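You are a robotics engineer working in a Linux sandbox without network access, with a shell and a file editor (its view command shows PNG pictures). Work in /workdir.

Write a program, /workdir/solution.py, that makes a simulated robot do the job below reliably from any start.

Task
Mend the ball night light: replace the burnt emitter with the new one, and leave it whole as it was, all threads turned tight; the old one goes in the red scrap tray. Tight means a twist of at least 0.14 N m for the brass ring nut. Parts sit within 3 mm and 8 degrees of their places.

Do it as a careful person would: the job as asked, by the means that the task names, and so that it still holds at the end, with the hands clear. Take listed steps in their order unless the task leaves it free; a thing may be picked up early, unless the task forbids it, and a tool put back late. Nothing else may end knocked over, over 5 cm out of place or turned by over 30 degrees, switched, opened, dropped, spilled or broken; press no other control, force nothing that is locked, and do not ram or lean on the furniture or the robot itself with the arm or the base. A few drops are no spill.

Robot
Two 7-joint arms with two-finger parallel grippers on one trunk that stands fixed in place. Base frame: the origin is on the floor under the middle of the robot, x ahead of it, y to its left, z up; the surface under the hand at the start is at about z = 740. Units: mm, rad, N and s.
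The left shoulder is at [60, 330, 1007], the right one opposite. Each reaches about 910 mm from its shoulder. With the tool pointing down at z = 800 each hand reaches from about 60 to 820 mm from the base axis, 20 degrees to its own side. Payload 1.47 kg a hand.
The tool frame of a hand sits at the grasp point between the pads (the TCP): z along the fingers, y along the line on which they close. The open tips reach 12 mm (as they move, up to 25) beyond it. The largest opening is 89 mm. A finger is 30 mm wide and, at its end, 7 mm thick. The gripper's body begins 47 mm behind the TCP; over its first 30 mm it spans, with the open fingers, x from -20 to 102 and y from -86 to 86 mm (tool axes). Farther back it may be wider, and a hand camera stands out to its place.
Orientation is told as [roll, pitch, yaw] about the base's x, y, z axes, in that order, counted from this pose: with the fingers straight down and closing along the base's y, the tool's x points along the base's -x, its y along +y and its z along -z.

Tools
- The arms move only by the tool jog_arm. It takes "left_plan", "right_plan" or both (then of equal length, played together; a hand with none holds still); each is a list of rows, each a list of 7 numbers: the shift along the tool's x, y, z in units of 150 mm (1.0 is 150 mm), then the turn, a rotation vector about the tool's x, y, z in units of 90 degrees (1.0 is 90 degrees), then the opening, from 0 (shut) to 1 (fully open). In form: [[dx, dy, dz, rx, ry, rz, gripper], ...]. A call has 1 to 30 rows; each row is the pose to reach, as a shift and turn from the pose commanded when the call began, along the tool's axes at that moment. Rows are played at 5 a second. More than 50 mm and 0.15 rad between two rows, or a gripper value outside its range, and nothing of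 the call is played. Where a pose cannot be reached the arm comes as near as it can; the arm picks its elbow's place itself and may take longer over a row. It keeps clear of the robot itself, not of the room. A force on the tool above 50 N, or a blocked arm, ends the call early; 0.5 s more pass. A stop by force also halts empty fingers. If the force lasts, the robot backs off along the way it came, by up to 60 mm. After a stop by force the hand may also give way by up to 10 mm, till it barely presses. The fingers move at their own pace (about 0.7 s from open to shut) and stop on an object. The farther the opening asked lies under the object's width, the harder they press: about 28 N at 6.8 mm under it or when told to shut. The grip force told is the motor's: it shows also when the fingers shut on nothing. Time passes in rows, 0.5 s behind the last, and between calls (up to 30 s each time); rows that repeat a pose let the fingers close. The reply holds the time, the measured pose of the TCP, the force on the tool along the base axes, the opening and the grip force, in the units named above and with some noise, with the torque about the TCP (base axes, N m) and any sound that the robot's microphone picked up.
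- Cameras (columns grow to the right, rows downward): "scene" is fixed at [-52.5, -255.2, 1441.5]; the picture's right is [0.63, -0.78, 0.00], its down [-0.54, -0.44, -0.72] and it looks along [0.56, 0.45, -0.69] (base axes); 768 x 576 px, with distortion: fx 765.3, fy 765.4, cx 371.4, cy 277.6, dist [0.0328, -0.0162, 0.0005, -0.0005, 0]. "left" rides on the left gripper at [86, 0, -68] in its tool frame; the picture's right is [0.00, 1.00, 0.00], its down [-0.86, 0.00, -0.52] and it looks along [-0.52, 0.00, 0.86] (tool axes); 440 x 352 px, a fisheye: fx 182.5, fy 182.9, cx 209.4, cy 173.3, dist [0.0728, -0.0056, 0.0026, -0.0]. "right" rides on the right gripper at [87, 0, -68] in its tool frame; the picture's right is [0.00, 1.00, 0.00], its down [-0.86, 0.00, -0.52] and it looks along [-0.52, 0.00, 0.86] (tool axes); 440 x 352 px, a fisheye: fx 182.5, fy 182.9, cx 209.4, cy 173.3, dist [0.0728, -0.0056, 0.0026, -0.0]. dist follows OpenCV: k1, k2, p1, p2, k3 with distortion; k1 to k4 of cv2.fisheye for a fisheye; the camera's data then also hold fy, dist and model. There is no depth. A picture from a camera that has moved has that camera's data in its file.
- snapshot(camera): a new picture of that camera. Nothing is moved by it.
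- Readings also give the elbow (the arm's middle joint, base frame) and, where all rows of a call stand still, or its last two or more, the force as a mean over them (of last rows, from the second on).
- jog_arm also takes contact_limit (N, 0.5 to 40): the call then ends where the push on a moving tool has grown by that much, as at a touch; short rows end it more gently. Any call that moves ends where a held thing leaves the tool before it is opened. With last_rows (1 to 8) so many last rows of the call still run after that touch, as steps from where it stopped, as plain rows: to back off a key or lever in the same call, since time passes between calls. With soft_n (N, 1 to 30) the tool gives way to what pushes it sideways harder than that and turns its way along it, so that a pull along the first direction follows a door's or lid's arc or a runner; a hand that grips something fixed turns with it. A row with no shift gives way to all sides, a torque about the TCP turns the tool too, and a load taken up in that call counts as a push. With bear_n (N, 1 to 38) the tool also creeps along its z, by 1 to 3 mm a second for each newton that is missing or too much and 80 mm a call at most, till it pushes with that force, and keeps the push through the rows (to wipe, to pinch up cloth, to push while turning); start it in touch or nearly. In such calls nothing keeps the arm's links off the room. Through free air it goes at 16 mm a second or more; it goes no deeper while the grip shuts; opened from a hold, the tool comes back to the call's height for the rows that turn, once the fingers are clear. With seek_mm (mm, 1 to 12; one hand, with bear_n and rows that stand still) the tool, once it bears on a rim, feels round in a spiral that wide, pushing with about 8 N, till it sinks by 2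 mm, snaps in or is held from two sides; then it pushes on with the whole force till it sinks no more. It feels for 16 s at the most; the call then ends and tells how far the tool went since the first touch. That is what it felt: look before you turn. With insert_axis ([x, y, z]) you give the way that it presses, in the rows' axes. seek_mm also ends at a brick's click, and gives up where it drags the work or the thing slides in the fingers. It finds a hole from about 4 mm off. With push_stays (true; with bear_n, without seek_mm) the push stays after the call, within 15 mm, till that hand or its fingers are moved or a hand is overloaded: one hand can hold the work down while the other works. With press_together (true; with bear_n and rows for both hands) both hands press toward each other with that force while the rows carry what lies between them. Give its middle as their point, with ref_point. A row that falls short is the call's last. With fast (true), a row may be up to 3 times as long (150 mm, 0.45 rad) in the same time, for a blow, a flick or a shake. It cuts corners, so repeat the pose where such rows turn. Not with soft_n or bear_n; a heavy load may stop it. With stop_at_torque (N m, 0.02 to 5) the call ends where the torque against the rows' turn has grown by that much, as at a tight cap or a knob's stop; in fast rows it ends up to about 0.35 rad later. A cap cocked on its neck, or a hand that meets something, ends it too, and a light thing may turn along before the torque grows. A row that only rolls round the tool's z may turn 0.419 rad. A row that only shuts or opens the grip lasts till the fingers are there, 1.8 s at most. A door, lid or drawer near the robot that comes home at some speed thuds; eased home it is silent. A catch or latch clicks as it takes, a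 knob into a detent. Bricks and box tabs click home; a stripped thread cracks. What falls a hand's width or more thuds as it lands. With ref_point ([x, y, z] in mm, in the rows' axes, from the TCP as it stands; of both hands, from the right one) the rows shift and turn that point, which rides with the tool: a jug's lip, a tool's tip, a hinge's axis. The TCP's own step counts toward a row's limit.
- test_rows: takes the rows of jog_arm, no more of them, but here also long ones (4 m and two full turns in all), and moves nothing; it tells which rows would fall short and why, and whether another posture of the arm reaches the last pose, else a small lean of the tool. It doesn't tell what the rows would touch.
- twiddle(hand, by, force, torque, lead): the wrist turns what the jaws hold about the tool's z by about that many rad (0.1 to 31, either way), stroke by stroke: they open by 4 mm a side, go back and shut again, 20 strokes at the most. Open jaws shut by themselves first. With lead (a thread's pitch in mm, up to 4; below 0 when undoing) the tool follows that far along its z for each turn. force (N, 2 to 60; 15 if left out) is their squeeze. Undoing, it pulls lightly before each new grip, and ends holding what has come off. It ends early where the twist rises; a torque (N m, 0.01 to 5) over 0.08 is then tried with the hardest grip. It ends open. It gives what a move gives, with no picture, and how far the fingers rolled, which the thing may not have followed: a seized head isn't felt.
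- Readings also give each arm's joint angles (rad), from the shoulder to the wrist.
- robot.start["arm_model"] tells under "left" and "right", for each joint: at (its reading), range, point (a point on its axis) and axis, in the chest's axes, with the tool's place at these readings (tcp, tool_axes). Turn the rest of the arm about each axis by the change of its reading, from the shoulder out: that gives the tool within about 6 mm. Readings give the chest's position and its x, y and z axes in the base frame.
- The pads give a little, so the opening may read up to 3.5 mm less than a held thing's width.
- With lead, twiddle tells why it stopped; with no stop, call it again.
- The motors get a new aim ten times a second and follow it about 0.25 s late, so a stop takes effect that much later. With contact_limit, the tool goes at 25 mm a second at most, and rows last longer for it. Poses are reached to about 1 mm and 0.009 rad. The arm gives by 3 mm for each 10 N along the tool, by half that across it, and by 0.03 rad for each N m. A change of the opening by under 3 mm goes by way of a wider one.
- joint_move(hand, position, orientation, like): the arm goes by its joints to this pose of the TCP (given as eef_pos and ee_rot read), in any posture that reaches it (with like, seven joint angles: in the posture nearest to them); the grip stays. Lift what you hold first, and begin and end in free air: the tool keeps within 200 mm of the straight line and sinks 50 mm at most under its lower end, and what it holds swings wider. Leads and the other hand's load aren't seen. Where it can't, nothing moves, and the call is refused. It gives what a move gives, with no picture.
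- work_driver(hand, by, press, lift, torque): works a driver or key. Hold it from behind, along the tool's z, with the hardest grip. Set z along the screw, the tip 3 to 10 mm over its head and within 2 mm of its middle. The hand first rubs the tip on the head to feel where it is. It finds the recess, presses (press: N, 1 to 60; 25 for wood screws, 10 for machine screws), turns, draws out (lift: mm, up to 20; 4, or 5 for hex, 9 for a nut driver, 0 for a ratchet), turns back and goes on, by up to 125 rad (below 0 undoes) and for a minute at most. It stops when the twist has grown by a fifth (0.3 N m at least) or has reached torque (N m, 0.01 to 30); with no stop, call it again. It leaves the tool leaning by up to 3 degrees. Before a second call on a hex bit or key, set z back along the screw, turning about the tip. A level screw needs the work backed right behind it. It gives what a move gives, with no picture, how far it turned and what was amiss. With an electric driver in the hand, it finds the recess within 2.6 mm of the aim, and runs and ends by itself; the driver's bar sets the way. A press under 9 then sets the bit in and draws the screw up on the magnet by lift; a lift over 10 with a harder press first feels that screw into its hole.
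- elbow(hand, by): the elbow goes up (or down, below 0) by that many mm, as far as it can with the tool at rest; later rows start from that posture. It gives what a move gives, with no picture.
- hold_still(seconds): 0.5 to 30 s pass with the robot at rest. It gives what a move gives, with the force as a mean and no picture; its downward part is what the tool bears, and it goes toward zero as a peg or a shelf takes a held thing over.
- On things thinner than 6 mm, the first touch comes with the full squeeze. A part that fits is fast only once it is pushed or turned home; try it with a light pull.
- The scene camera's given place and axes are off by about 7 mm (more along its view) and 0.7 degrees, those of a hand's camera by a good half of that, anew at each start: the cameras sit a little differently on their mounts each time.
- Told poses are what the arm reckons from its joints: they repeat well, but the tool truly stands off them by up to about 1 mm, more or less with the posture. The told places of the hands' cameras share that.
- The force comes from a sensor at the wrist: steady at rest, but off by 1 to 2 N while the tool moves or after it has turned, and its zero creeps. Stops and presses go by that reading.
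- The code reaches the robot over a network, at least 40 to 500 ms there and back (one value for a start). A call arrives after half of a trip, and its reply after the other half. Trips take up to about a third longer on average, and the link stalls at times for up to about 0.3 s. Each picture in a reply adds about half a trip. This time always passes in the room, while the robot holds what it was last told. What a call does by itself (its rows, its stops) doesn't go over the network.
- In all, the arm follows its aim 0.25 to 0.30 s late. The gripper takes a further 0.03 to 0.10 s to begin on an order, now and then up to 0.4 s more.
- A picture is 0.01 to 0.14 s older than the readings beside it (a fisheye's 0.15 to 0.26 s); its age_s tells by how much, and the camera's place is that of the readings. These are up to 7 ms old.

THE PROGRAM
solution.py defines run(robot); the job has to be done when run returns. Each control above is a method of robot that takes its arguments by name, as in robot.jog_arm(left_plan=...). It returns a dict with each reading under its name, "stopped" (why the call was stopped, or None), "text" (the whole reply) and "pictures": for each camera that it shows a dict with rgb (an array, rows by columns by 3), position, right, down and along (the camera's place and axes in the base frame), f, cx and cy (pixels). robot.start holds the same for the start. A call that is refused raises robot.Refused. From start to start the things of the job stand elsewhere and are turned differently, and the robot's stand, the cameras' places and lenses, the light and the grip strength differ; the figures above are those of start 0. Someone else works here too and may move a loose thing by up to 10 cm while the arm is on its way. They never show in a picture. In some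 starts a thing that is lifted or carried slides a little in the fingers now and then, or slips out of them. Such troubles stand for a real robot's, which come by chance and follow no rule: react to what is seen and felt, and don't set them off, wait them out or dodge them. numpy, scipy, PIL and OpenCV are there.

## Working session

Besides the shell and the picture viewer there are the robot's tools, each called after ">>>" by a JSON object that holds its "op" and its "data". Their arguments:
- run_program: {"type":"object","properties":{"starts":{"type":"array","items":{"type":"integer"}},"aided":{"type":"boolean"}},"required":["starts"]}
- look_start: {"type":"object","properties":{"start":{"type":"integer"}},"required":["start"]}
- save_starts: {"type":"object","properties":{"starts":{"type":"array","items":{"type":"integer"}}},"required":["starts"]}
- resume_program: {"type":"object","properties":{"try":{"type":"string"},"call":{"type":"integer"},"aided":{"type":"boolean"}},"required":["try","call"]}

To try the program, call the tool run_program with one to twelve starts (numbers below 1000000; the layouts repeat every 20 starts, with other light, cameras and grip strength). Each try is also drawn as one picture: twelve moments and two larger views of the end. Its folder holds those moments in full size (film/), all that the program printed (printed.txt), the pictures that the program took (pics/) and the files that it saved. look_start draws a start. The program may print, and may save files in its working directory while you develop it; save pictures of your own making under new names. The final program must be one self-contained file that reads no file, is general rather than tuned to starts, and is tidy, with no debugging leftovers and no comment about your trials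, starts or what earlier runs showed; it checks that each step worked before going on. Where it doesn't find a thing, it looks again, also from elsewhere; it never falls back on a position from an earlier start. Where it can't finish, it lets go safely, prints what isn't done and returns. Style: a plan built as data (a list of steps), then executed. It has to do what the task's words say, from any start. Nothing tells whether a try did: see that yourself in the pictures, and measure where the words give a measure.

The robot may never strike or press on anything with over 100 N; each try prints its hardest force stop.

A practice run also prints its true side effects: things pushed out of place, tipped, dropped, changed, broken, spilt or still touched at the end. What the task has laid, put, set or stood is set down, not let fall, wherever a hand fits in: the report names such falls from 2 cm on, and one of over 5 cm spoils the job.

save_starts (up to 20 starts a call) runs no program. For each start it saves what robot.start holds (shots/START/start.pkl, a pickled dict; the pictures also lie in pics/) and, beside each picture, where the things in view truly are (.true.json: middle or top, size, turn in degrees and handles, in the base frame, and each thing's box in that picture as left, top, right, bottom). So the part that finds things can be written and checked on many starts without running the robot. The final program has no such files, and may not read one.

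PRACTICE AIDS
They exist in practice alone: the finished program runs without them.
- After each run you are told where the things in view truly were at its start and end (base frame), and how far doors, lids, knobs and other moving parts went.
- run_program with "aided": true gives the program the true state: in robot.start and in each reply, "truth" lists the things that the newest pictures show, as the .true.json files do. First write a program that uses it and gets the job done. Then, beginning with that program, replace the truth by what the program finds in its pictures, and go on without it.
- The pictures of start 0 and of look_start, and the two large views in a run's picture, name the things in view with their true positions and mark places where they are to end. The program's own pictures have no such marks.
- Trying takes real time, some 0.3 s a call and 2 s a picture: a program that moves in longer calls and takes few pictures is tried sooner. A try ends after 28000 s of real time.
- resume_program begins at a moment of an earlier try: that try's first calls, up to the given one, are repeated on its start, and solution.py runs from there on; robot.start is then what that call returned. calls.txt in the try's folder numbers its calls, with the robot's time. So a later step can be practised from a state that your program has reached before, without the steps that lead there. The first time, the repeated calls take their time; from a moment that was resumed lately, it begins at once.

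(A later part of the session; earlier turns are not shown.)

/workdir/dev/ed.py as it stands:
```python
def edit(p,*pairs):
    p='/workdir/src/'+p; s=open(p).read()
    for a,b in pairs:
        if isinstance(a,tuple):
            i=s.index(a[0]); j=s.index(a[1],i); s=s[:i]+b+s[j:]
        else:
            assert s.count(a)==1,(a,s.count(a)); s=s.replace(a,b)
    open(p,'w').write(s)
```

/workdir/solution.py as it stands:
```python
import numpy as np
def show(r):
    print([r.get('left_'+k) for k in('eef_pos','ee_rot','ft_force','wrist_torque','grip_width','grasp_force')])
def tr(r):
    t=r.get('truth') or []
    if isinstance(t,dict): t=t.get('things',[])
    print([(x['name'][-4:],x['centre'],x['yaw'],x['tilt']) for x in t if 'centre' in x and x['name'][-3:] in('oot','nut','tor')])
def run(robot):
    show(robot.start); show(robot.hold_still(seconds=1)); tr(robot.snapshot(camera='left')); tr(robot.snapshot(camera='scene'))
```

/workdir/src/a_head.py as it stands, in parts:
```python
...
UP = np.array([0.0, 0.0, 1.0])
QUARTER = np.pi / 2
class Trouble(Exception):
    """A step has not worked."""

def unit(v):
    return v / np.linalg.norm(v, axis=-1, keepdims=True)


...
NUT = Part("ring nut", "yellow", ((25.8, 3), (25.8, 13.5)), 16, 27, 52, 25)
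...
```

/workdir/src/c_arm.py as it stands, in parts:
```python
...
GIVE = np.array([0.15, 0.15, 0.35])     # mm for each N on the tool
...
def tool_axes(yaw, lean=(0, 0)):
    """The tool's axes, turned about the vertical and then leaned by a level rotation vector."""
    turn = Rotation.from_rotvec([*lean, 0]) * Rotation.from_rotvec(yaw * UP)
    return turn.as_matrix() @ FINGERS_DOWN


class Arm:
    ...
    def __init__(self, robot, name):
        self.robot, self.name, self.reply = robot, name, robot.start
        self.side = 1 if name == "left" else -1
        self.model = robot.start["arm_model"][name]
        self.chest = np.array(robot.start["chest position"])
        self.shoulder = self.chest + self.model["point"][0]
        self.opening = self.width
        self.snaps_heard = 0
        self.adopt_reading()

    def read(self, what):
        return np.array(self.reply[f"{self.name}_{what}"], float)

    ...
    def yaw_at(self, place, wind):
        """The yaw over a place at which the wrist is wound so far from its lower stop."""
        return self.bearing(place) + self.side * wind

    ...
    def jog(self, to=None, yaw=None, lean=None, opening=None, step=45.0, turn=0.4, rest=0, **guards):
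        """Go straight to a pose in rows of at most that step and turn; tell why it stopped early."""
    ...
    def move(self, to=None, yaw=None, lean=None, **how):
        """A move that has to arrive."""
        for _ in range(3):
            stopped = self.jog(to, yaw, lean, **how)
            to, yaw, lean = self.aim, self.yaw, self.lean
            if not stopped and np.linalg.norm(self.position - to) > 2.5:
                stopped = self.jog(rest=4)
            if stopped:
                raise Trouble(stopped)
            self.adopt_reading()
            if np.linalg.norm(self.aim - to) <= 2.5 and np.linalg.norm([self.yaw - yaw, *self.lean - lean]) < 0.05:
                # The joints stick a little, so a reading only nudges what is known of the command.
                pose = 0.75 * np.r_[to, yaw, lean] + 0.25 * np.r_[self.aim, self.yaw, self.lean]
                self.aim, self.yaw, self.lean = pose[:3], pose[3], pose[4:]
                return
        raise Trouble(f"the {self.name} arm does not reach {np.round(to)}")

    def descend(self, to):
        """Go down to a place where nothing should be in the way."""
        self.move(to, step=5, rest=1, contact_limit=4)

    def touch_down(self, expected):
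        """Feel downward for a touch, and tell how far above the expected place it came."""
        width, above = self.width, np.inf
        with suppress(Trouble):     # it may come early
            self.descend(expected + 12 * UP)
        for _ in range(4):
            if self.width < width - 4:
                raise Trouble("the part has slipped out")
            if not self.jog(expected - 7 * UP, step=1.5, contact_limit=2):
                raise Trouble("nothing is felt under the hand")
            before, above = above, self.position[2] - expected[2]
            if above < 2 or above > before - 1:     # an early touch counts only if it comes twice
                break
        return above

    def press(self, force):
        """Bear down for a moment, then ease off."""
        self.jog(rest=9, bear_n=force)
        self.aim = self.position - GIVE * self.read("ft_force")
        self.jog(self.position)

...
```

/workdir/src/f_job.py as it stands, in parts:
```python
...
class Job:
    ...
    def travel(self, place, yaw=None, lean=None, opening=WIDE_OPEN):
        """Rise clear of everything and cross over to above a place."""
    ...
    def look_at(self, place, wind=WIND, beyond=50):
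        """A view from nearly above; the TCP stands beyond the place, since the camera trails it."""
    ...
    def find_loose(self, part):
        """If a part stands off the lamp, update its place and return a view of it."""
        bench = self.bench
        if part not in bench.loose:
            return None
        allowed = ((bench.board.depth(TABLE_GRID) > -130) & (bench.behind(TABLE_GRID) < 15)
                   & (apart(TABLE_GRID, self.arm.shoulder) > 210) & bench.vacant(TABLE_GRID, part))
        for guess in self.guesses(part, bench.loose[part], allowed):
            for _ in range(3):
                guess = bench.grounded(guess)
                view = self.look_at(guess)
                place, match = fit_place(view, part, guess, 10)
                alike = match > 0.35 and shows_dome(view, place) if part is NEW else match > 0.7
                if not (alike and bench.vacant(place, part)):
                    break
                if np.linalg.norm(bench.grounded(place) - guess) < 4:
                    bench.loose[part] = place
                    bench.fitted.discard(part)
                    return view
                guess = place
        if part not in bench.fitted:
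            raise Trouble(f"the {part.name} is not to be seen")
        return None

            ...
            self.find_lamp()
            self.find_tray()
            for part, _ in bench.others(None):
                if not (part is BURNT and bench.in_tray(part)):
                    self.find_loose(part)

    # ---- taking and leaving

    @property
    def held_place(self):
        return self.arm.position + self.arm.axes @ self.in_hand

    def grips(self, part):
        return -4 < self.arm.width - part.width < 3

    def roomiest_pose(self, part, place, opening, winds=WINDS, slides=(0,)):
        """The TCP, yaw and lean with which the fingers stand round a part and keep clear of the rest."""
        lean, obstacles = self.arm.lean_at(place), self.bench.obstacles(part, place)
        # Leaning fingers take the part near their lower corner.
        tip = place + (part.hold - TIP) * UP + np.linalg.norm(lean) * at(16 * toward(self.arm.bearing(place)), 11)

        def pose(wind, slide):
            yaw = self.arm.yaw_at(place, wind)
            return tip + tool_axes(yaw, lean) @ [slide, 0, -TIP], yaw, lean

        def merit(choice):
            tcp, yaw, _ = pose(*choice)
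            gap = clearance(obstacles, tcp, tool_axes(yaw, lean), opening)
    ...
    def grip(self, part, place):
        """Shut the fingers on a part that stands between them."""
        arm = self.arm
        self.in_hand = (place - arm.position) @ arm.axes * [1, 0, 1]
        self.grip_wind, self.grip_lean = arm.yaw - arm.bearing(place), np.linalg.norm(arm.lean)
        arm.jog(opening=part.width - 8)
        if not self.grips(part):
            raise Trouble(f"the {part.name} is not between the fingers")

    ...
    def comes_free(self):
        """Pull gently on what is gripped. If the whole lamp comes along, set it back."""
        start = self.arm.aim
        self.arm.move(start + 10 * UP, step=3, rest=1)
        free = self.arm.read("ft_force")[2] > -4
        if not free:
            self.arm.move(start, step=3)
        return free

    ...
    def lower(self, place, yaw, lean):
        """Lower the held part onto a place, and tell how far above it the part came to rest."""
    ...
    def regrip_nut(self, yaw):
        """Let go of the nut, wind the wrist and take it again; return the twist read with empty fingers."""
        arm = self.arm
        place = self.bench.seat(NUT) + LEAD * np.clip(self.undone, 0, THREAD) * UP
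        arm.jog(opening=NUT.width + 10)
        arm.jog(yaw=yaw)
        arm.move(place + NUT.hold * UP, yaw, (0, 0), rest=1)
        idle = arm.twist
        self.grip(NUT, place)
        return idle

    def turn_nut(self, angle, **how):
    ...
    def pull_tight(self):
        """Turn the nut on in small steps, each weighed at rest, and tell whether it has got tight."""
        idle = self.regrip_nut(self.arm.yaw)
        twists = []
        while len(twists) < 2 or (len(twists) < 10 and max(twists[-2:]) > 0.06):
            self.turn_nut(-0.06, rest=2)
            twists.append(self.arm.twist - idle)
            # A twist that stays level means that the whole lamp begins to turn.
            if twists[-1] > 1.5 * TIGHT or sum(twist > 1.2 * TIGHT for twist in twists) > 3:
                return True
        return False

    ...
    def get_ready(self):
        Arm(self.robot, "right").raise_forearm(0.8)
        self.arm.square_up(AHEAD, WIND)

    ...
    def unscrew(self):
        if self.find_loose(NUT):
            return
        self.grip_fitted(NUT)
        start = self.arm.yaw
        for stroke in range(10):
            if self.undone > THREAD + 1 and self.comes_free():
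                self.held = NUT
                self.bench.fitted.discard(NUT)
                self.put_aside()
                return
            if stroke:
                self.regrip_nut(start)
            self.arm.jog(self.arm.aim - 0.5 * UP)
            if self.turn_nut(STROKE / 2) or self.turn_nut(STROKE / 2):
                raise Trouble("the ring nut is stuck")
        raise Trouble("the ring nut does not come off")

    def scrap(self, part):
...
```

>>> {"op": "resume_program", "data": {"try": "030_start89", "call": 66, "aided": true}}

```text
start 89: the program ran to its end; ended at 133 s after 3 calls; force stops 0; side effects: night ring is still touched; picture: runs/032_start89/film.png
truly, at the start (base frame, mm): night light foot middle [375.0, 98.0, 770.0], turned -100.0 degrees; silver reflector middle [375.0, 98.0, 803.0], turned -100.0 degrees; new emitter middle [502.0, 88.0, 755.0], turned 22.0 degrees; brass ring nut middle [375.0, 98.0, 783.0], turned -100.0 degrees; night light ball middle [375.0, 98.0, 834.0], turned -100.0 degrees; red scrap tray top [373.0, -114.0, 752.0], turned -35.0 degrees; red scrap tray middle [373.0, -114.0, 759.0], turned -35.0 degrees; night light leaflet middle [687.0, 103.0, 873.0], turned -92.0 degrees; green project board middle [428.0, 101.0, 748.0], turned -92.0 degrees
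truly, at the end (base frame, mm): night light foot middle [376.0, 99.0, 770.0], turned -99.0 degrees; silver reflector middle [376.0, 99.0, 803.0], turned -98.0 degrees; new emitter middle [502.0, 88.0, 755.0], turned 22.0 degrees; brass ring nut middle [376.0, 99.0, 788.0], turned -3.0 degrees; night light ball middle [427.0, 201.0, 768.0], turned -83.0 degrees; red scrap tray top [373.0, -114.0, 752.0], turned -35.0 degrees; green project board middle [428.0, 101.0, 748.0], turned -92.0 degrees; red scrap tray middle [373.0, -114.0, 759.0], turned -35.0 degrees; night light leaflet middle [687.0, 103.0, 873.0], turned -92.0 degrees
[[374.7, 100.1, 805.1], [0.0, 0.003, -1.508], [4.4, 2.5, -2.5], [-0.01, 0.32, 0.0], 51.5, 19.5]
[[374.7, 100.0, 805.1], [0.0, 0.003, -1.508], [4.3, 2.4, -2.6], [-0.01, 0.32, 0.0], 51.5, 19.1]
[('foot', [376.0, 99.0, 770.0], -99.0, 0), ('ctor', [376.0, 99.0, 803.0], -98.0, 0), (' nut', [376.0, 99.0, 788.0], -3.0, 0)]
[('foot', [376.0, 99.0, 770.0], -99.0, 0), ('ctor', [376.0, 99.0, 803.0], -98.0, 0), (' nut', [376.0, 99.0, 788.0], -3.0, 0)]
```

>>> {"op": "resume_program", "data": {"try": "030_start89", "call": 67, "aided": true}}

```text
start 89: the program ran to its end; ended at 135 s after 3 calls; force stops 0; side effects: night ring is still touched; picture: runs/033_start89/film.png
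truly, at the start (base frame, mm): night light foot middle [375.0, 98.0, 770.0], turned -100.0 degrees; silver reflector middle [375.0, 98.0, 803.0], turned -100.0 degrees; new emitter middle [502.0, 88.0, 755.0], turned 22.0 degrees; brass ring nut middle [375.0, 98.0, 783.0], turned -100.0 degrees; night light ball middle [375.0, 98.0, 834.0], turned -100.0 degrees; red scrap tray top [373.0, -114.0, 752.0], turned -35.0 degrees; red scrap tray middle [373.0, -114.0, 759.0], turned -35.0 degrees; night light leaflet middle [687.0, 103.0, 873.0], turned -92.0 degrees; green project board middle [428.0, 101.0, 748.0], turned -92.0 degrees
truly, at the end (base frame, mm): night light foot middle [376.0, 99.0, 770.0], turned -99.0 degrees; silver reflector middle [375.0, 99.0, 803.0], turned -97.0 degrees; new emitter middle [502.0, 88.0, 755.0], turned 22.0 degrees; brass ring nut middle [375.0, 98.0, 797.0], turned -4.0 degrees; night light ball middle [427.0, 201.0, 768.0], turned -83.0 degrees; red scrap tray top [373.0, -113.0, 752.0], turned -35.0 degrees; green project board middle [428.0, 101.0, 748.0], turned -92.0 degrees; red scrap tray middle [373.0, -113.0, 759.0], turned -35.0 degrees; night light leaflet middle [687.0, 103.0, 873.0], turned -92.0 degrees
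[[374.4, 99.6, 814.6], [0.0, 0.003, -1.515], [2.4, -0.1, -5.1], [0.03, 0.35, 0.0], 51.5, 19.4]
[[374.4, 99.6, 814.6], [0.0, 0.003, -1.515], [2.2, 0.1, -5.2], [0.0, 0.31, 0.0], 51.5, 19.0]
[('foot', [376.0, 99.0, 770.0], -99.0, 0), ('ctor', [375.0, 99.0, 803.0], -97.0, 0), (' nut', [375.0, 98.0, 797.0], -4.0, 0)]
[('foot', [376.0, 99.0, 770.0], -99.0, 0), ('ctor', [375.0, 99.0, 803.0], -97.0, 0), (' nut', [375.0, 98.0, 797.0], -4.0, 0)]
```

```bash
cd /workdir && for d in runs/02[4689]_*; do echo -n "${d: -3}:$(grep 'unscrew/comes_free' $d/log.txt | grep -oE "F [-0-9.,]+" | cut -c3- | tr '\n' ' ')"; done | sed 's/t//g'; echo; python - <<'E'
import glob,re,numpy as np
R=[]
for d in sorted(glob.glob('/workdir/runs/02[4689]_*')):
    for l in open(d+'/log.txt'):
        m=re.search(r'^(\d+) (\S*travel) .* F ([-0-9.,]+) .*j7 ([-0-9.,]+)',l)
        if m:
            F=np.array(m[3].split(','),float); R.append((round(np.linalg.norm(F),1),d[-11:],m[1],m[2][:30],m[3],m[4]))
R.sort(reverse=True); print(len(R),np.percentile([r[0] for r in R],[50,90,99]))
for r in R[:12]: print(*r)
E
```

```text
32:-0.1,0.5,-1 35:-0.3,0.2,-0.7 37:-0.3,-0.2,-0.9 38:-1.2,-0.3,-1.4 40:0.1,0.1,-1.3 48:-0.6,-0.8,-0.3 50:-0.2,-0.1,-1.3 52:0,-0.6,-1 0.4,-0.4,-0.5 53:-1.1,0.3,-0.1 54:56:-0.2,0.5,-1.4 59:-1.2,-0.8,-1.9 39:-0.1,-0.2,-1.2 41:0,-0.2,-0.8 42:-0.3,-0.1,-1 47:1.4,1.2,-1.3 60:0.8,0.4,-1 63:0,0,-1.4 0.1,-0.1,-1.2 64:-0.3,0,-1.3 65:-0.3,0.3,-1.1 66:0,-0.1,-0.9 68:-0.6,0,-1.1 72:-0.1,-0.3,-0.5 74:-1.5,0.5,-1.5 69:0.1,0.3,-1.1 70:-0.4,0,-0.4 71:0,0,-1.2 73:-0.1,0.2,-1.3 75:-1.9,0.5,-0.9 76:-0.4,-0.1,-1.2 77:0.2,0,-1.3 78:-0.5,1,0.3 79:-0.1,-0.2,-1.7 81:0,-0.3,-0.8 92:-0.2,-0.3,-0.9 94:1.2,0.7,-0.9 112:-0.1,-0.4,-1.1 132:-0.1,0.2,-1.5 80:-0.5,0.3,-3.6 82:0.1,0.2,-0.9 83:0.2,0,-1.3 84:0,-1.2,-2.1 85:-0.4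,-0.2,-1.1 86:-0.5,-0.1,-1.3 87:-0.3,2,-1.2 88:0.1,0.1,-1.1 93:-0.9,0.4,-2.4 96:-0.2,-0.1,-1 
3937 [0.4 1.1 3. ]
6.9 029_start80 13 survey/look_at/travel -2,1.5,-6.4 0.5,-0.1,0.2,2.4,0.0,0.8,-0.2
6.6 024_start53 12 survey/look_at/travel -6.1,1.4,2.1 -0.1
6.5 029_start87 13 survey/look_at/travel -0.3,6.3,1.6 0.4,-0.1,0.2,2.4,0.0,0.8,-0.2
6.2 029_start80 11 survey/look_at/travel -1.8,1.2,-5.8 0.4,-0.1,0.3,2.4,0.0,0.8,1.8
6.1 028_start75 13 survey/look_at/travel -5.8,1.7,0.3 0.3,-0.2,0.3,2.5,0.1,0.8,-0.2
5.8 029_start93 13 survey/look_at/travel -4.3,-0.5,-3.9 0.4,-0.0,0.1,2.3,-0.0,0.8,-0.1
5.5 024_start59 13 survey/look_at/travel -3.4,-2.6,-3.4 -0.2
5.4 028_start75 11 survey/look_at/travel -5.2,1.6,0.3 0.1,-0.2,0.6,2.5,0.1,0.8,1.7
5.3 029_start87 11 survey/look_at/travel -0.5,5.1,1.4 0.3,-0.1,0.3,2.4,0.0,0.8,1.8
5.3 024_start53 10 survey/look_at/travel -4.9,0.9,1.8 1.9
5.1 024_start59 2 survey/scan/look_at/travel -3.2,-2.4,-3.1 -0.4
4.9 029_start93 11 survey/look_at/travel -3.5,-0.5,-3.4 0.4,-0.0,0.1,2.3,0.0,0.9,1.9
```

```bash
cd /workdir && ls runs/033_start89/pics | tail -4; python - <<'E'
import cv2,glob,numpy as np
F=sorted(glob.glob('/workdir/runs/033_start89/pics/*.png')); a=cv2.imread([f for f in F if 'scene' in f][-1]); b=cv2.imread([f for f in F if 'left' in f][-1])
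cv2.imwrite('/tmp/a.png',(255*(np.hstack([a,np.pad(b,((0,576-352),(0,0),(0,0)))])/255.)**.7).astype(np.uint8))
E
```

```text
090_left.json
090_left.png
091_scene.json
091_scene.png
```

```bash
cd /workdir && sed -n '1,110p' runs/029_start80/log.txt | grep -E "^[0-9]+ .* F " | sed -E 's/^([0-9]+) .*\/([a-z_]+) +l t([0-9.]+) .* r [-0-9.]+,[-0-9.]+,([-0-9.]+) F [-0-9.]+,[-0-9.]+,([-0-9.]+) .*/\1 \2 \3 y\4 \5/' | cut -c1-50 | awk '{printf "%s:%s t%.0f %s %s | ", $1,substr($2,1,4),$3,substr($4,1,5),$5}'
```

```text
1:get_ t0   | 2:get_ t0 l  | 3:trav t7 y0.10 -0.2 | 5:trav t10 y0.19 -0.7 | 7:trav t12 y0.23 -0.9 | 9:trav t14 y0.33 -0.9 | 11:trav t21 y-1.9 -5.8 | 13:trav t25 y2.33 -6.4 | 15:trav t31 y0.02 -0.5 | 17:trav t33 y0.30 -0.8 | 19:trav t36 y0.64 -2.7 | 21:desc t38 y0.64 0.5 | 22:grip t40 y0.64 0.6 | 23:come t42 y0.64 0.6 | 24:trav t43 y0.64 -0.1 | 25:trav t45 y0.93 -0.3 | 27:trav t46 y0.93 -0.6 | 28:desc t51 y0.93 0.2 | 29:touc t54 y0.93 0.3 | 30:rele t55 y0.93 0.1 | 31:trav t56 y0.93 -0.1 | 32:trav t58 y0.65 0.5 | 34:desc t62 y0.65 0.3 | 35:grip t63 y0.64 0.3 | 36:unsc t0 t64.3 383.3,83.8,799.7 | 37:turn t68 y2.7 -4.3 | 38:turn t72 y-1.5 -2.3 | 39:regr t73 y-1.5 -2.3 | 40:regr t76 y0.65 0.1 | 41:regr t77 y0.65 0.3 | 42:grip t79 y0.65 0.2 | 43:unsc t0 t79.8 383.2,83.8,800.8 | 44:turn t84 y2.7 -4.7 | 45:turn t87 y-1.5 -2.2 | 46:regr t88 y-1.5 -3 | 47:regr t91 y0.64 0.4 | 48:regr t92 y0.65 0.2 | 49:grip t94 y0.65 0.2 | 50:unsc t0 t95.2 383.1,83.9,801.5 | 51:turn t99 y2.70 -2.8 | 52:turn t103 y-1.5 -2.3 | 53:regr t104 y-1.5 -2.5 | 54:regr t107 y0.64 0.3 | 55:regr t108 y0.65 0.2 | 56:grip t109 y0.65 0.6 | 57:unsc t0 t110. 383.6,84.4,802.8 | 58:turn t114 y2.70 -3.6 | 59:turn t118 y-1.5 -2.6 | 60:regr t119 y-1.5 -2.5 | 61:regr t122 y0.65 0 | 62:regr t123 y0.65 0.3 | 63:grip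 t124 y0.65 0.3 | 64:unsc t0 t125. 383.6,84.3,803.9 | 65:turn t129 y2.70 -3.1 | 66:turn t133 y-1.5 -2.4 | 67:come t135 y-1.5 -3.6 | 68:trav t136 y-1.5 -3.7 | 69:trav t143 y0.57 -0.9 | 70:trav t144 y0.44 -0.4 | 72:trav t146 y0.44 -0.2 | 73:desc t150 y0.44 -1.1 | 74:touc t153 y0.44 0.4 | 75:rele t154 y0.44 0.6 | 
```

```bash
cd /workdir
cat > /tmp/e.py <<'E'
exec(open('/workdir/dev/ed.py').read())
edit('a_head.py',('''def unit(v):''','''class OutOfReach(Trouble):
    """The arm has fallen short of a pose."""


def unit(v):'''))
edit('c_arm.py',
("""        self.snaps_heard = 0
""","""        self.snaps_heard = 0
        self.zero_force, self.zero_twist = np.zeros(3), 0.0
"""),
("""    @property
    def twist(self):
        return self.read("wrist_torque")[2]
""",'''    @property
    def force(self):
        return self.read("ft_force") - self.zero_force

    @property
    def twist(self):
        return self.read("wrist_torque")[2] - self.zero_twist

    def tare(self):
        """Count loads from the present reading, since the sensor's zero shifts as the wrist turns."""
        self.zero_force, self.zero_twist = self.read("ft_force"), self.read("wrist_torque")[2]
'''),
('raise Trouble(f"the {self.name} arm does not reach','raise OutOfReach(f"the {self.name} arm does not reach'),
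("""            self.descend(expected + 12 * UP)
""","""            self.descend(expected + 12 * UP)
        self.tare()
"""),
("""        self.jog(rest=9, bear_n=force)
        self.aim = self.position - GIVE * self.read("ft_force")
""","""        self.jog(rest=9, bear_n=force + max(float(self.zero_force[2]), 0))
        self.aim = self.position - GIVE * self.force
"""))
edit('f_job.py',
("""        arm.jog(opening=part.width - 8)
""","""        arm.tare()
        arm.jog(opening=part.width - 8)
"""),
('self.arm.read("ft_force")[2] > -4','self.arm.force[2] > -4.5'),
('''and take it again; return the twist read with empty fingers."""''','''and take it again."""'''),
("""        idle = arm.twist
        self.grip(NUT, place)
        return idle
""","""        self.grip(NUT, place)
"""),
("idle = self.regrip_nut(self.arm.yaw)","self.regrip_nut(self.arm.yaw)"),
("self.arm.twist - idle","self.arm.twist"),
("for stroke in range(10):","for _ in range(10):"),
("""            if stroke:
                self.regrip_nut(start)
""",""),
("""                raise Trouble("the ring nut is stuck")
""","""                raise Trouble("the ring nut is stuck")
            self.regrip_nut(start)
"""),
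("""                view = self.look_at(guess)
                place, match""","""                try:
                    view = self.look_at(guess)
                except OutOfReach:
                    break
                place, match"""))
E
python /tmp/e.py; cat > dev/x_reach.py <<'E'

def run(robot):
    job = Job(robot); job.get_ready(); arm = job.arm; seen = set()
    job.travel(np.array([300., -100, 886]))
    for z in (886, 770):
      for x in (160, 200, 240, 280):
        out = []
        for y in (-140, -180, -220, -260, -300):
            o = ''
            for wind in (0.5, 1.3, 2.2, 3.1, 4.4):
                p = np.array([x, y, z], float); axes = tool_axes(arm.yaw, arm.lean)
                row = np.r_[(p - arm.aim) @ axes / 150, 0, 0, -(arm.yaw_at(p, wind) - arm.yaw) / QUARTER, 1].tolist()
                t = robot.test_rows(left_plan=[row])['text']
                import re; k = re.sub(r'[-0-9.]+', '#', t)[:150]
                if k not in seen: seen.add(k); print(t[:260])
                o += 'x' if 'short' in t and 'no row' not in t.lower() else '.'
            out.append(o)
        print(z, x, *out)
E
cat src/[a-x]_*.py dev/x_reach.py > solution.py; sed -n 14,24p runs/030_start114/calls.txt | tr '\n' ';'; python - <<'E'
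import cv2,glob,numpy as np
F=sorted(glob.glob('/workdir/runs/030_start114/pics/*left.png'))[7:10]; print(F)
cv2.imwrite('/tmp/a.png',np.hstack([cv2.imread(f) for f in F]))
E
```

```text
14 22.1 s snapshot;15 27.4 s jog_arm;16 27.5 s snapshot;17 29.5 s jog_arm;18 29.6 s snapshot;19 31.0 s jog_arm;20 32.6 s jog_arm;21 33.3 s jog_arm;22 34.9 s jog_arm;23 35.7 s jog_arm;24 37.3 s jog_arm;['/workdir/runs/030_start114/pics/020_left.png', '/workdir/runs/030_start114/pics/022_left.png', '/workdir/runs/030_start114/pics/037_left.png']
```

>>> {"op": "run_program", "data": {"starts": [114], "aided": true}}

```text
start 114: the program ran to its end; ended at 17 s after 203 calls; force stops 0; side effects: none; picture: runs/034_start114/film.png
truly, at the start (base frame, mm): night light foot middle [371.0, 16.0, 770.0], turned -112.0 degrees; silver reflector middle [371.0, 16.0, 803.0], turned -112.0 degrees; new emitter middle [243.0, -191.0, 747.0], turned 16.0 degrees; brass ring nut middle [371.0, 16.0, 783.0], turned -112.0 degrees; night light ball middle [371.0, 16.0, 834.0], turned -112.0 degrees; red scrap tray top [521.0, -29.0, 752.0], turned -46.0 degrees; night light leaflet middle [723.0, -46.0, 873.0], turned -87.0 degrees; green project board middle [412.0, 8.0, 748.0], turned -90.0 degrees; red scrap tray middle [521.0, -29.0, 759.0], turned -46.0 degrees
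truly, at the end (base frame, mm): night light foot middle [371.0, 16.0, 770.0], turned -112.0 degrees; silver reflector middle [371.0, 16.0, 803.0], turned -112.0 degrees; new emitter middle [243.0, -191.0, 747.0], turned 16.0 degrees; brass ring nut middle [371.0, 16.0, 783.0], turned -112.0 degrees; night light ball middle [371.0, 16.0, 834.0], turned -112.0 degrees; red scrap tray top [521.0, -29.0, 752.0], turned -46.0 degrees; green project board middle [412.0, 8.0, 748.0], turned -90.0 degrees; red scrap tray middle [521.0, -29.0, 759.0], turned -46.0 degrees; night light leaflet middle [723.0, -46.0, 873.0], turned -87.0 degrees
every row is in reach
left hand would fall short: row 1 (row 1: the arm would meet the other arm; short by 36.0 mm and 0.332 rad; no clear posture reaches the last pose from here; it does with the tool turned by [-0.209, 0.157, 0.0] rad about the base axes)
left hand would fall short: row 1 (row 1: the arm would meet the other arm; short by 65.0 mm and 0.349 rad; no clear posture reaches the last pose from here)
886 160 ..... ...x. xxxxx xxxxx xxxxx
886 200 ..... ..x.. x.x.. xxxxx xxxxx
886 240 ..... ..... ..x.. .xx.. xxxxx
886 280 ..... ..... ..... .x... .x...
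left hand would fall short: row 1 (row 1: the arm would meet the robot's body; short by 30.0 mm and 0.07 rad; no clear posture reaches the last pose from here; it does with the tool turned by [-0.192, 0.175, 0.0] rad about the base axes)
770 160 ..... ..... ..x.. xxxxx xxxxx
770 200 ..... ..... ..... xxxxx xxxxx
770 240 ..... ..... ..... ..... .....
770 280 ..... ..... ..... ..... .....
```

```bash
cd /workdir && ls src dev && wc -l src/* && cat dev/mk.sh
```

```text
dev:
cam0.py
data.py
e1.py
e10.py
e11.py
e12.py
e13.py
e14.py
e2.py
e20.py
e3.py
e30.py
e4.py
e5.py
e6.py
e7.py
e8.py
e9.py
ed.py
end.sh
ev.py
f.sh
fake.py
final_030.py
kin.py
lg.sh
lib0.py
mk.sh
mont.py
moves.py
res.py
st.py
t4.py
t5.py
t6.py
t7.py
t8.py
v1.py
x_drop.py
x_reach.py

src:
a_head.py
c_arm.py
d_see.py
e_bench.py
f_job.py
y_log.py
z_tail.py
   88 src/a_head.py
  208 src/c_arm.py
  304 src/d_see.py
   77 src/e_bench.py
  539 src/f_job.py
   42 src/y_log.py
   51 src/z_tail.py
 1309 total
#!/bin/bash
cd /workdir; if [ "$1" = final ]; then cat src/[a-x]_*.py > solution.py; else cat src/[a-z]_*.py $2 > solution.py; fi; python -m pyflakes solution.py 2>/dev/null; python -c "exec(open('solution.py').read())"; wc -l solution.py
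```

```bash
cd /workdir && cat src/a_head.py src/c_arm.py
```

```text
"""Mend the ball night light: take it apart, change the emitter, and put it together again.

The left arm does the work and finds everything with its own camera. Lengths are in mm, in the
base frame; the place of a part is the middle of its underside.
"""
from contextlib import suppress
from dataclasses import dataclass
from itertools import chain, product

import cv2
import numpy as np
from scipy.ndimage import distance_transform_edt, gaussian_filter1d
from scipy.optimize import least_squares
from scipy.spatial.transform import Rotation

TABLE = 740.0
BOARD = TABLE + 8
BOARD_HALF = np.array([280.0, 120.0])
TRAY_FLOOR, TRAY_RIM = BOARD + 4, BOARD + 22
TRAY_HALF = np.array([45.0, 35.0])
UP = np.array([0.0, 0.0, 1.0])
QUARTER = np.pi / 2


class Trouble(Exception):
    """A step has not worked."""


class OutOfReach(Trouble):
    """The arm has fallen short of a pose."""


def unit(v):
    return v / np.linalg.norm(v, axis=-1, keepdims=True)


def toward(angle):
    return np.stack([np.cos(angle), np.sin(angle)], -1)


def circle(count):
    return toward(np.arange(count) * 2 * np.pi / count)


def wrap(angle, period=2 * np.pi):
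    return (angle + period / 2) % period - period / 2


def at(place, z):
    """The place (or places) at another height."""
    xy = np.asarray(place, float)[..., :2]
    return np.concatenate([xy, np.full_like(xy[..., :1], z)], -1)


def apart(a, b):
    """Distance on the level."""
    return np.linalg.norm(np.asarray(a)[..., :2] - np.asarray(b)[..., :2], axis=-1)


@dataclass(frozen=True)
class Part:
    name: str
    colour: str
    rings: tuple        # its outline, as (radius, height) pairs
    height: float
    seat: float         # height of its underside over the board when it is on the lamp
    width: float = 0    # where the fingers take it
    hold: float = 0     # height of the TCP over its underside when it is held

    @property
    def radius(self):
        return max(radius for radius, _ in self.rings)

    def points(self, place):
        return np.vstack([at(radius * circle(72), z) for radius, z in self.rings]) + place


BALL_MIDDLE = 19.5
SPHERE = tuple((20 * np.cos(a), BALL_MIDDLE + 20 * np.sin(a)) for a in np.linspace(-1.25, QUARTER, 24))
FOOT = Part("foot", "blue", ((49.7, 3), (49.7, 13), (48.2, 14.5)), 44, 0)
BURNT = Part("burnt emitter", "grey", ((12, 8), (12, 10)), 15, 38, 24, 28.5)
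NEW = Part("new emitter", "grey", ((12, 8), (12, 10)), 15, 38, 24, 28.5)
LENS = Part("lens", "grey", ((11, 0), (11, 9)), 12, 48, 22, 27.5)
REFLECTOR = Part("reflector", "grey", ((19.8, 0), (19.8, 2), (15.5, 28.3)), 38, 36, 32, 30)
NUT = Part("ring nut", "yellow", ((25.8, 3), (25.8, 13.5)), 16, 27, 52, 25)
BALL = Part("ball", "grey", SPHERE, 39.5, 65.5, 40, 33)


# ---------------------------------------------------------------------------- moving

FINGERS_DOWN = np.diag([-1.0, 1.0, -1.0])
WIDE_OPEN = 89.0
TIP = 25.2                              # how far the tips of nearly shut fingers stand beyond the TCP
MOST_LEAN = 0.7                         # rad
GIVE = np.array([0.15, 0.15, 0.35])     # mm for each N on the tool


def tip_reach(opening):
    """How far the fingertips stand beyond the TCP."""
    return np.interp(opening, [24, 40, 60, 75, WIDE_OPEN], [TIP, 24.2, 21.1, 17.2, 12])


def hand_blocks(opening):
    """The hand's shape in tool axes, as blocks: x from, x to, |y| from, |y| to, z of the lower end."""
    half, tip = opening / 2, tip_reach(opening)
    return np.array([(-15, 15, half, half + 9, tip),            # fingertips
                     (-15, 15, half, half + 18, tip - 14),      # backs of the fingers
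                     (-20, 20, half, half + 35, tip - 37),      # finger joints
                     (-20, 20, 15, 80, tip - 52),               # linkage
                     (-40, 40, 0, 50, -47),                     # palm
                     (40, 104, 0, 35, -47)])                    # camera


def clearance(points, tcp, axes, opening):
    """The least gap between the hand and the points. Heights are known best, so their gaps count triple."""
    x, y, z = ((points - tcp) @ axes).T[..., None]
    x0, x1, y0, y1, lower_end = hand_blocks(opening).T
    return np.max([x0 - x, x - x1, y0 - abs(y), abs(y) - y1, 3 * (z - lower_end)], axis=0).min(initial=100)


def tool_axes(yaw, lean=(0, 0)):
    """The tool's axes, turned about the vertical and then leaned by a level rotation vector."""
    turn = Rotation.from_rotvec([*lean, 0]) * Rotation.from_rotvec(yaw * UP)
    return turn.as_matrix() @ FINGERS_DOWN


class Arm:
    """One arm. It keeps track of the pose last commanded, since rows are counted from there."""

    def __init__(self, robot, name):
        self.robot, self.name, self.reply = robot, name, robot.start
        self.side = 1 if name == "left" else -1
        self.model = robot.start["arm_model"][name]
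        self.chest = np.array(robot.start["chest position"])
        self.shoulder = self.chest + self.model["point"][0]
        self.opening = self.width
        self.snaps_heard = 0
        self.zero_force, self.zero_twist = np.zeros(3), 0.0
        self.adopt_reading()

    def read(self, what):
        return np.array(self.reply[f"{self.name}_{what}"], float)

    @property
    def position(self):
        return self.read("eef_pos")

    @property
    def axes(self):
        return Rotation.from_euler("xyz", self.read("ee_rot")).as_matrix() @ FINGERS_DOWN

    @property
    def width(self):
        return float(self.read("grip_width"))

    @property
    def force(self):
        return self.read("ft_force") - self.zero_force

    @property
    def twist(self):
        return self.read("wrist_torque")[2] - self.zero_twist

    def tare(self):
        """Count loads from the present reading, since the sensor's zero shifts as the wrist turns."""
        self.zero_force, self.zero_twist = self.read("ft_force"), self.read("wrist_torque")[2]

    def call(self, control, **arguments):
        """Run a control and tell why it stopped early, if it did."""
        self.reply = getattr(self.robot, control)(**arguments)
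        self.snaps_heard += "snap" in self.reply["text"]
        return self.reply.get("stopped")

    def bearing(self, place):
        return np.arctan2(place[1] - self.shoulder[1], place[0] - self.shoulder[0])

    def within(self, reach, place):
        """The place, drawn toward the shoulder till it lies within that reach."""
        return place - at(max(apart(place, self.shoulder) - reach, 0) * toward(self.bearing(place)), 0)

    def yaw_at(self, place, wind):
        """The yaw over a place at which the wrist is wound so far from its lower stop."""
        return self.bearing(place) + self.side * wind

    def outward(self, place, angle):
        """The lean over a place that points the fingers away from the shoulder by an angle."""
        return angle * toward(self.bearing(place) - QUARTER)

    def lean_at(self, place):
        """How the fingers have to lean outward to reach a place; not at all within about 700 mm."""
        excess = apart(place, self.shoulder) + 0.3 * max(place[2] - 890, 0) - 700
        return self.outward(place, np.clip(excess / 220, 0, MOST_LEAN))

    @property
    def wind(self):
        return self.read("joint angles")[6] + np.pi

    @property
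    def cramped(self):
        return abs(self.read("joint angles")[:6:2]).max() > 2.6

    def adopt_reading(self):
        """Take the measured pose for the commanded one, after the robot has steered by itself."""
        turn = Rotation.from_euler("xyz", self.read("ee_rot"))
        about = self.yaw_at(self.position, self.wind)
        self.aim = self.position
        self.lean = unit(np.cross(UP, turn.apply(UP)) + 1e-12)[:2] * np.arccos(min(turn.apply(UP)[2], 1))
        self.yaw = about + wrap((Rotation.from_rotvec([*-self.lean, 0]) * turn).as_rotvec()[2] - about)

    def jog(self, to=None, yaw=None, lean=None, opening=None, step=45.0, turn=0.4, rest=0, **guards):
        """Go straight to a pose in rows of at most that step and turn; tell why it stopped early."""
        self.opening = self.opening if opening is None else min(opening, WIDE_OPEN)
        start = np.r_[self.aim, self.yaw, self.lean]
        goal = np.r_[self.aim if to is None else to, self.yaw if yaw is None else yaw,
                     self.lean if lean is None else lean]
        way = goal - start
        if np.delete(way, 3).any():
            turn = min(turn, 0.14)
        need = max(np.linalg.norm(way[:3]) / step, (abs(way[3]) + np.linalg.norm(way[4:])) / turn, 1)
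        poses = [*np.linspace(start, goal, int(np.ceil(need)) + 1)[1:], *[goal] * rest]
        for first in range(0, len(poses), 30):
            batch, axes = poses[first:first + 30], tool_axes(self.yaw, self.lean)
            rows = [np.r_[(pose[:3] - self.aim) @ axes / 150,
                          Rotation.from_matrix(axes.T @ tool_axes(pose[3], pose[4:])).as_rotvec() / QUARTER,
                          self.opening / WIDE_OPEN].tolist() for pose in batch]
            stopped = self.call("jog_arm", **{f"{self.name}_plan": rows}, **guards)
            self.aim, self.yaw, self.lean = batch[-1][:3].copy(), batch[-1][3], batch[-1][4:]
            if stopped or "bear_n" in guards:
                self.adopt_reading()
                return stopped
        return None

    def move(self, to=None, yaw=None, lean=None, **how):
        """A move that has to arrive."""
        for _ in range(3):
            stopped = self.jog(to, yaw, lean, **how)
            to, yaw, lean = self.aim, self.yaw, self.lean
            if not stopped and np.linalg.norm(self.position - to) > 2.5:
                stopped = self.jog(rest=4)
            if stopped:
                raise Trouble(stopped)
            self.adopt_reading()
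            if np.linalg.norm(self.aim - to) <= 2.5 and np.linalg.norm([self.yaw - yaw, *self.lean - lean]) < 0.05:
                # The joints stick a little, so a reading only nudges what is known of the command.
                pose = 0.75 * np.r_[to, yaw, lean] + 0.25 * np.r_[self.aim, self.yaw, self.lean]
                self.aim, self.yaw, self.lean = pose[:3], pose[3], pose[4:]
                return
        raise OutOfReach(f"the {self.name} arm does not reach {np.round(to)}")

    def descend(self, to):
        """Go down to a place where nothing should be in the way."""
        self.move(to, step=5, rest=1, contact_limit=4)

    def touch_down(self, expected):
        """Feel downward for a touch, and tell how far above the expected place it came."""
        width, above = self.width, np.inf
        with suppress(Trouble):     # it may come early
            self.descend(expected + 12 * UP)
        self.tare()
        for _ in range(4):
            if self.width < width - 4:
                raise Trouble("the part has slipped out")
            if not self.jog(expected - 7 * UP, step=1.5, contact_limit=2):
                raise Trouble("nothing is felt under the hand")
            before, above = above, self.position[2] - expected[2]
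            if above < 2 or above > before - 1:     # an early touch counts only if it comes twice
                break
        return above

    def press(self, force):
        """Bear down for a moment, then ease off."""
        self.jog(rest=9, bear_n=force + max(float(self.zero_force[2]), 0))
        self.aim = self.position - GIVE * self.force
        self.jog(self.position)

    def change_posture(self, position, turn, joints):
        self.call("joint_move", hand=self.name, position=position.tolist(),
                  orientation=turn.as_euler("xyz").tolist(), like=joints.tolist())
        self.adopt_reading()

    def square_up(self, position, wind):
        """Go to a position in the posture that leaves the shoulder's joints the most room."""
        joints = np.array([-self.bearing(position) - 0.4, 0.4, 0.5, 1.7, -0.2, 1.2, wind - np.pi])
        with suppress(self.robot.Refused):
            self.change_posture(position, Rotation.from_rotvec(self.yaw_at(position, wind) * UP), joints)

    def raise_forearm(self, angle):
        """Lift the hand by the elbow joint alone, so that the upper arm stays where it is."""
        joints = np.array(self.model["at"]) - angle * np.eye(7)[3]
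        turn = Rotation.from_rotvec(-angle * np.array(self.model["axis"][3]))
        elbow = np.array(self.model["point"][3])
        position = self.chest + elbow + turn.apply(self.model["tcp"] - elbow)
        level = Rotation.from_euler("xyz", self.robot.start[f"{self.name}_ee_rot"])
        self.change_posture(position, turn * level, joints)
```

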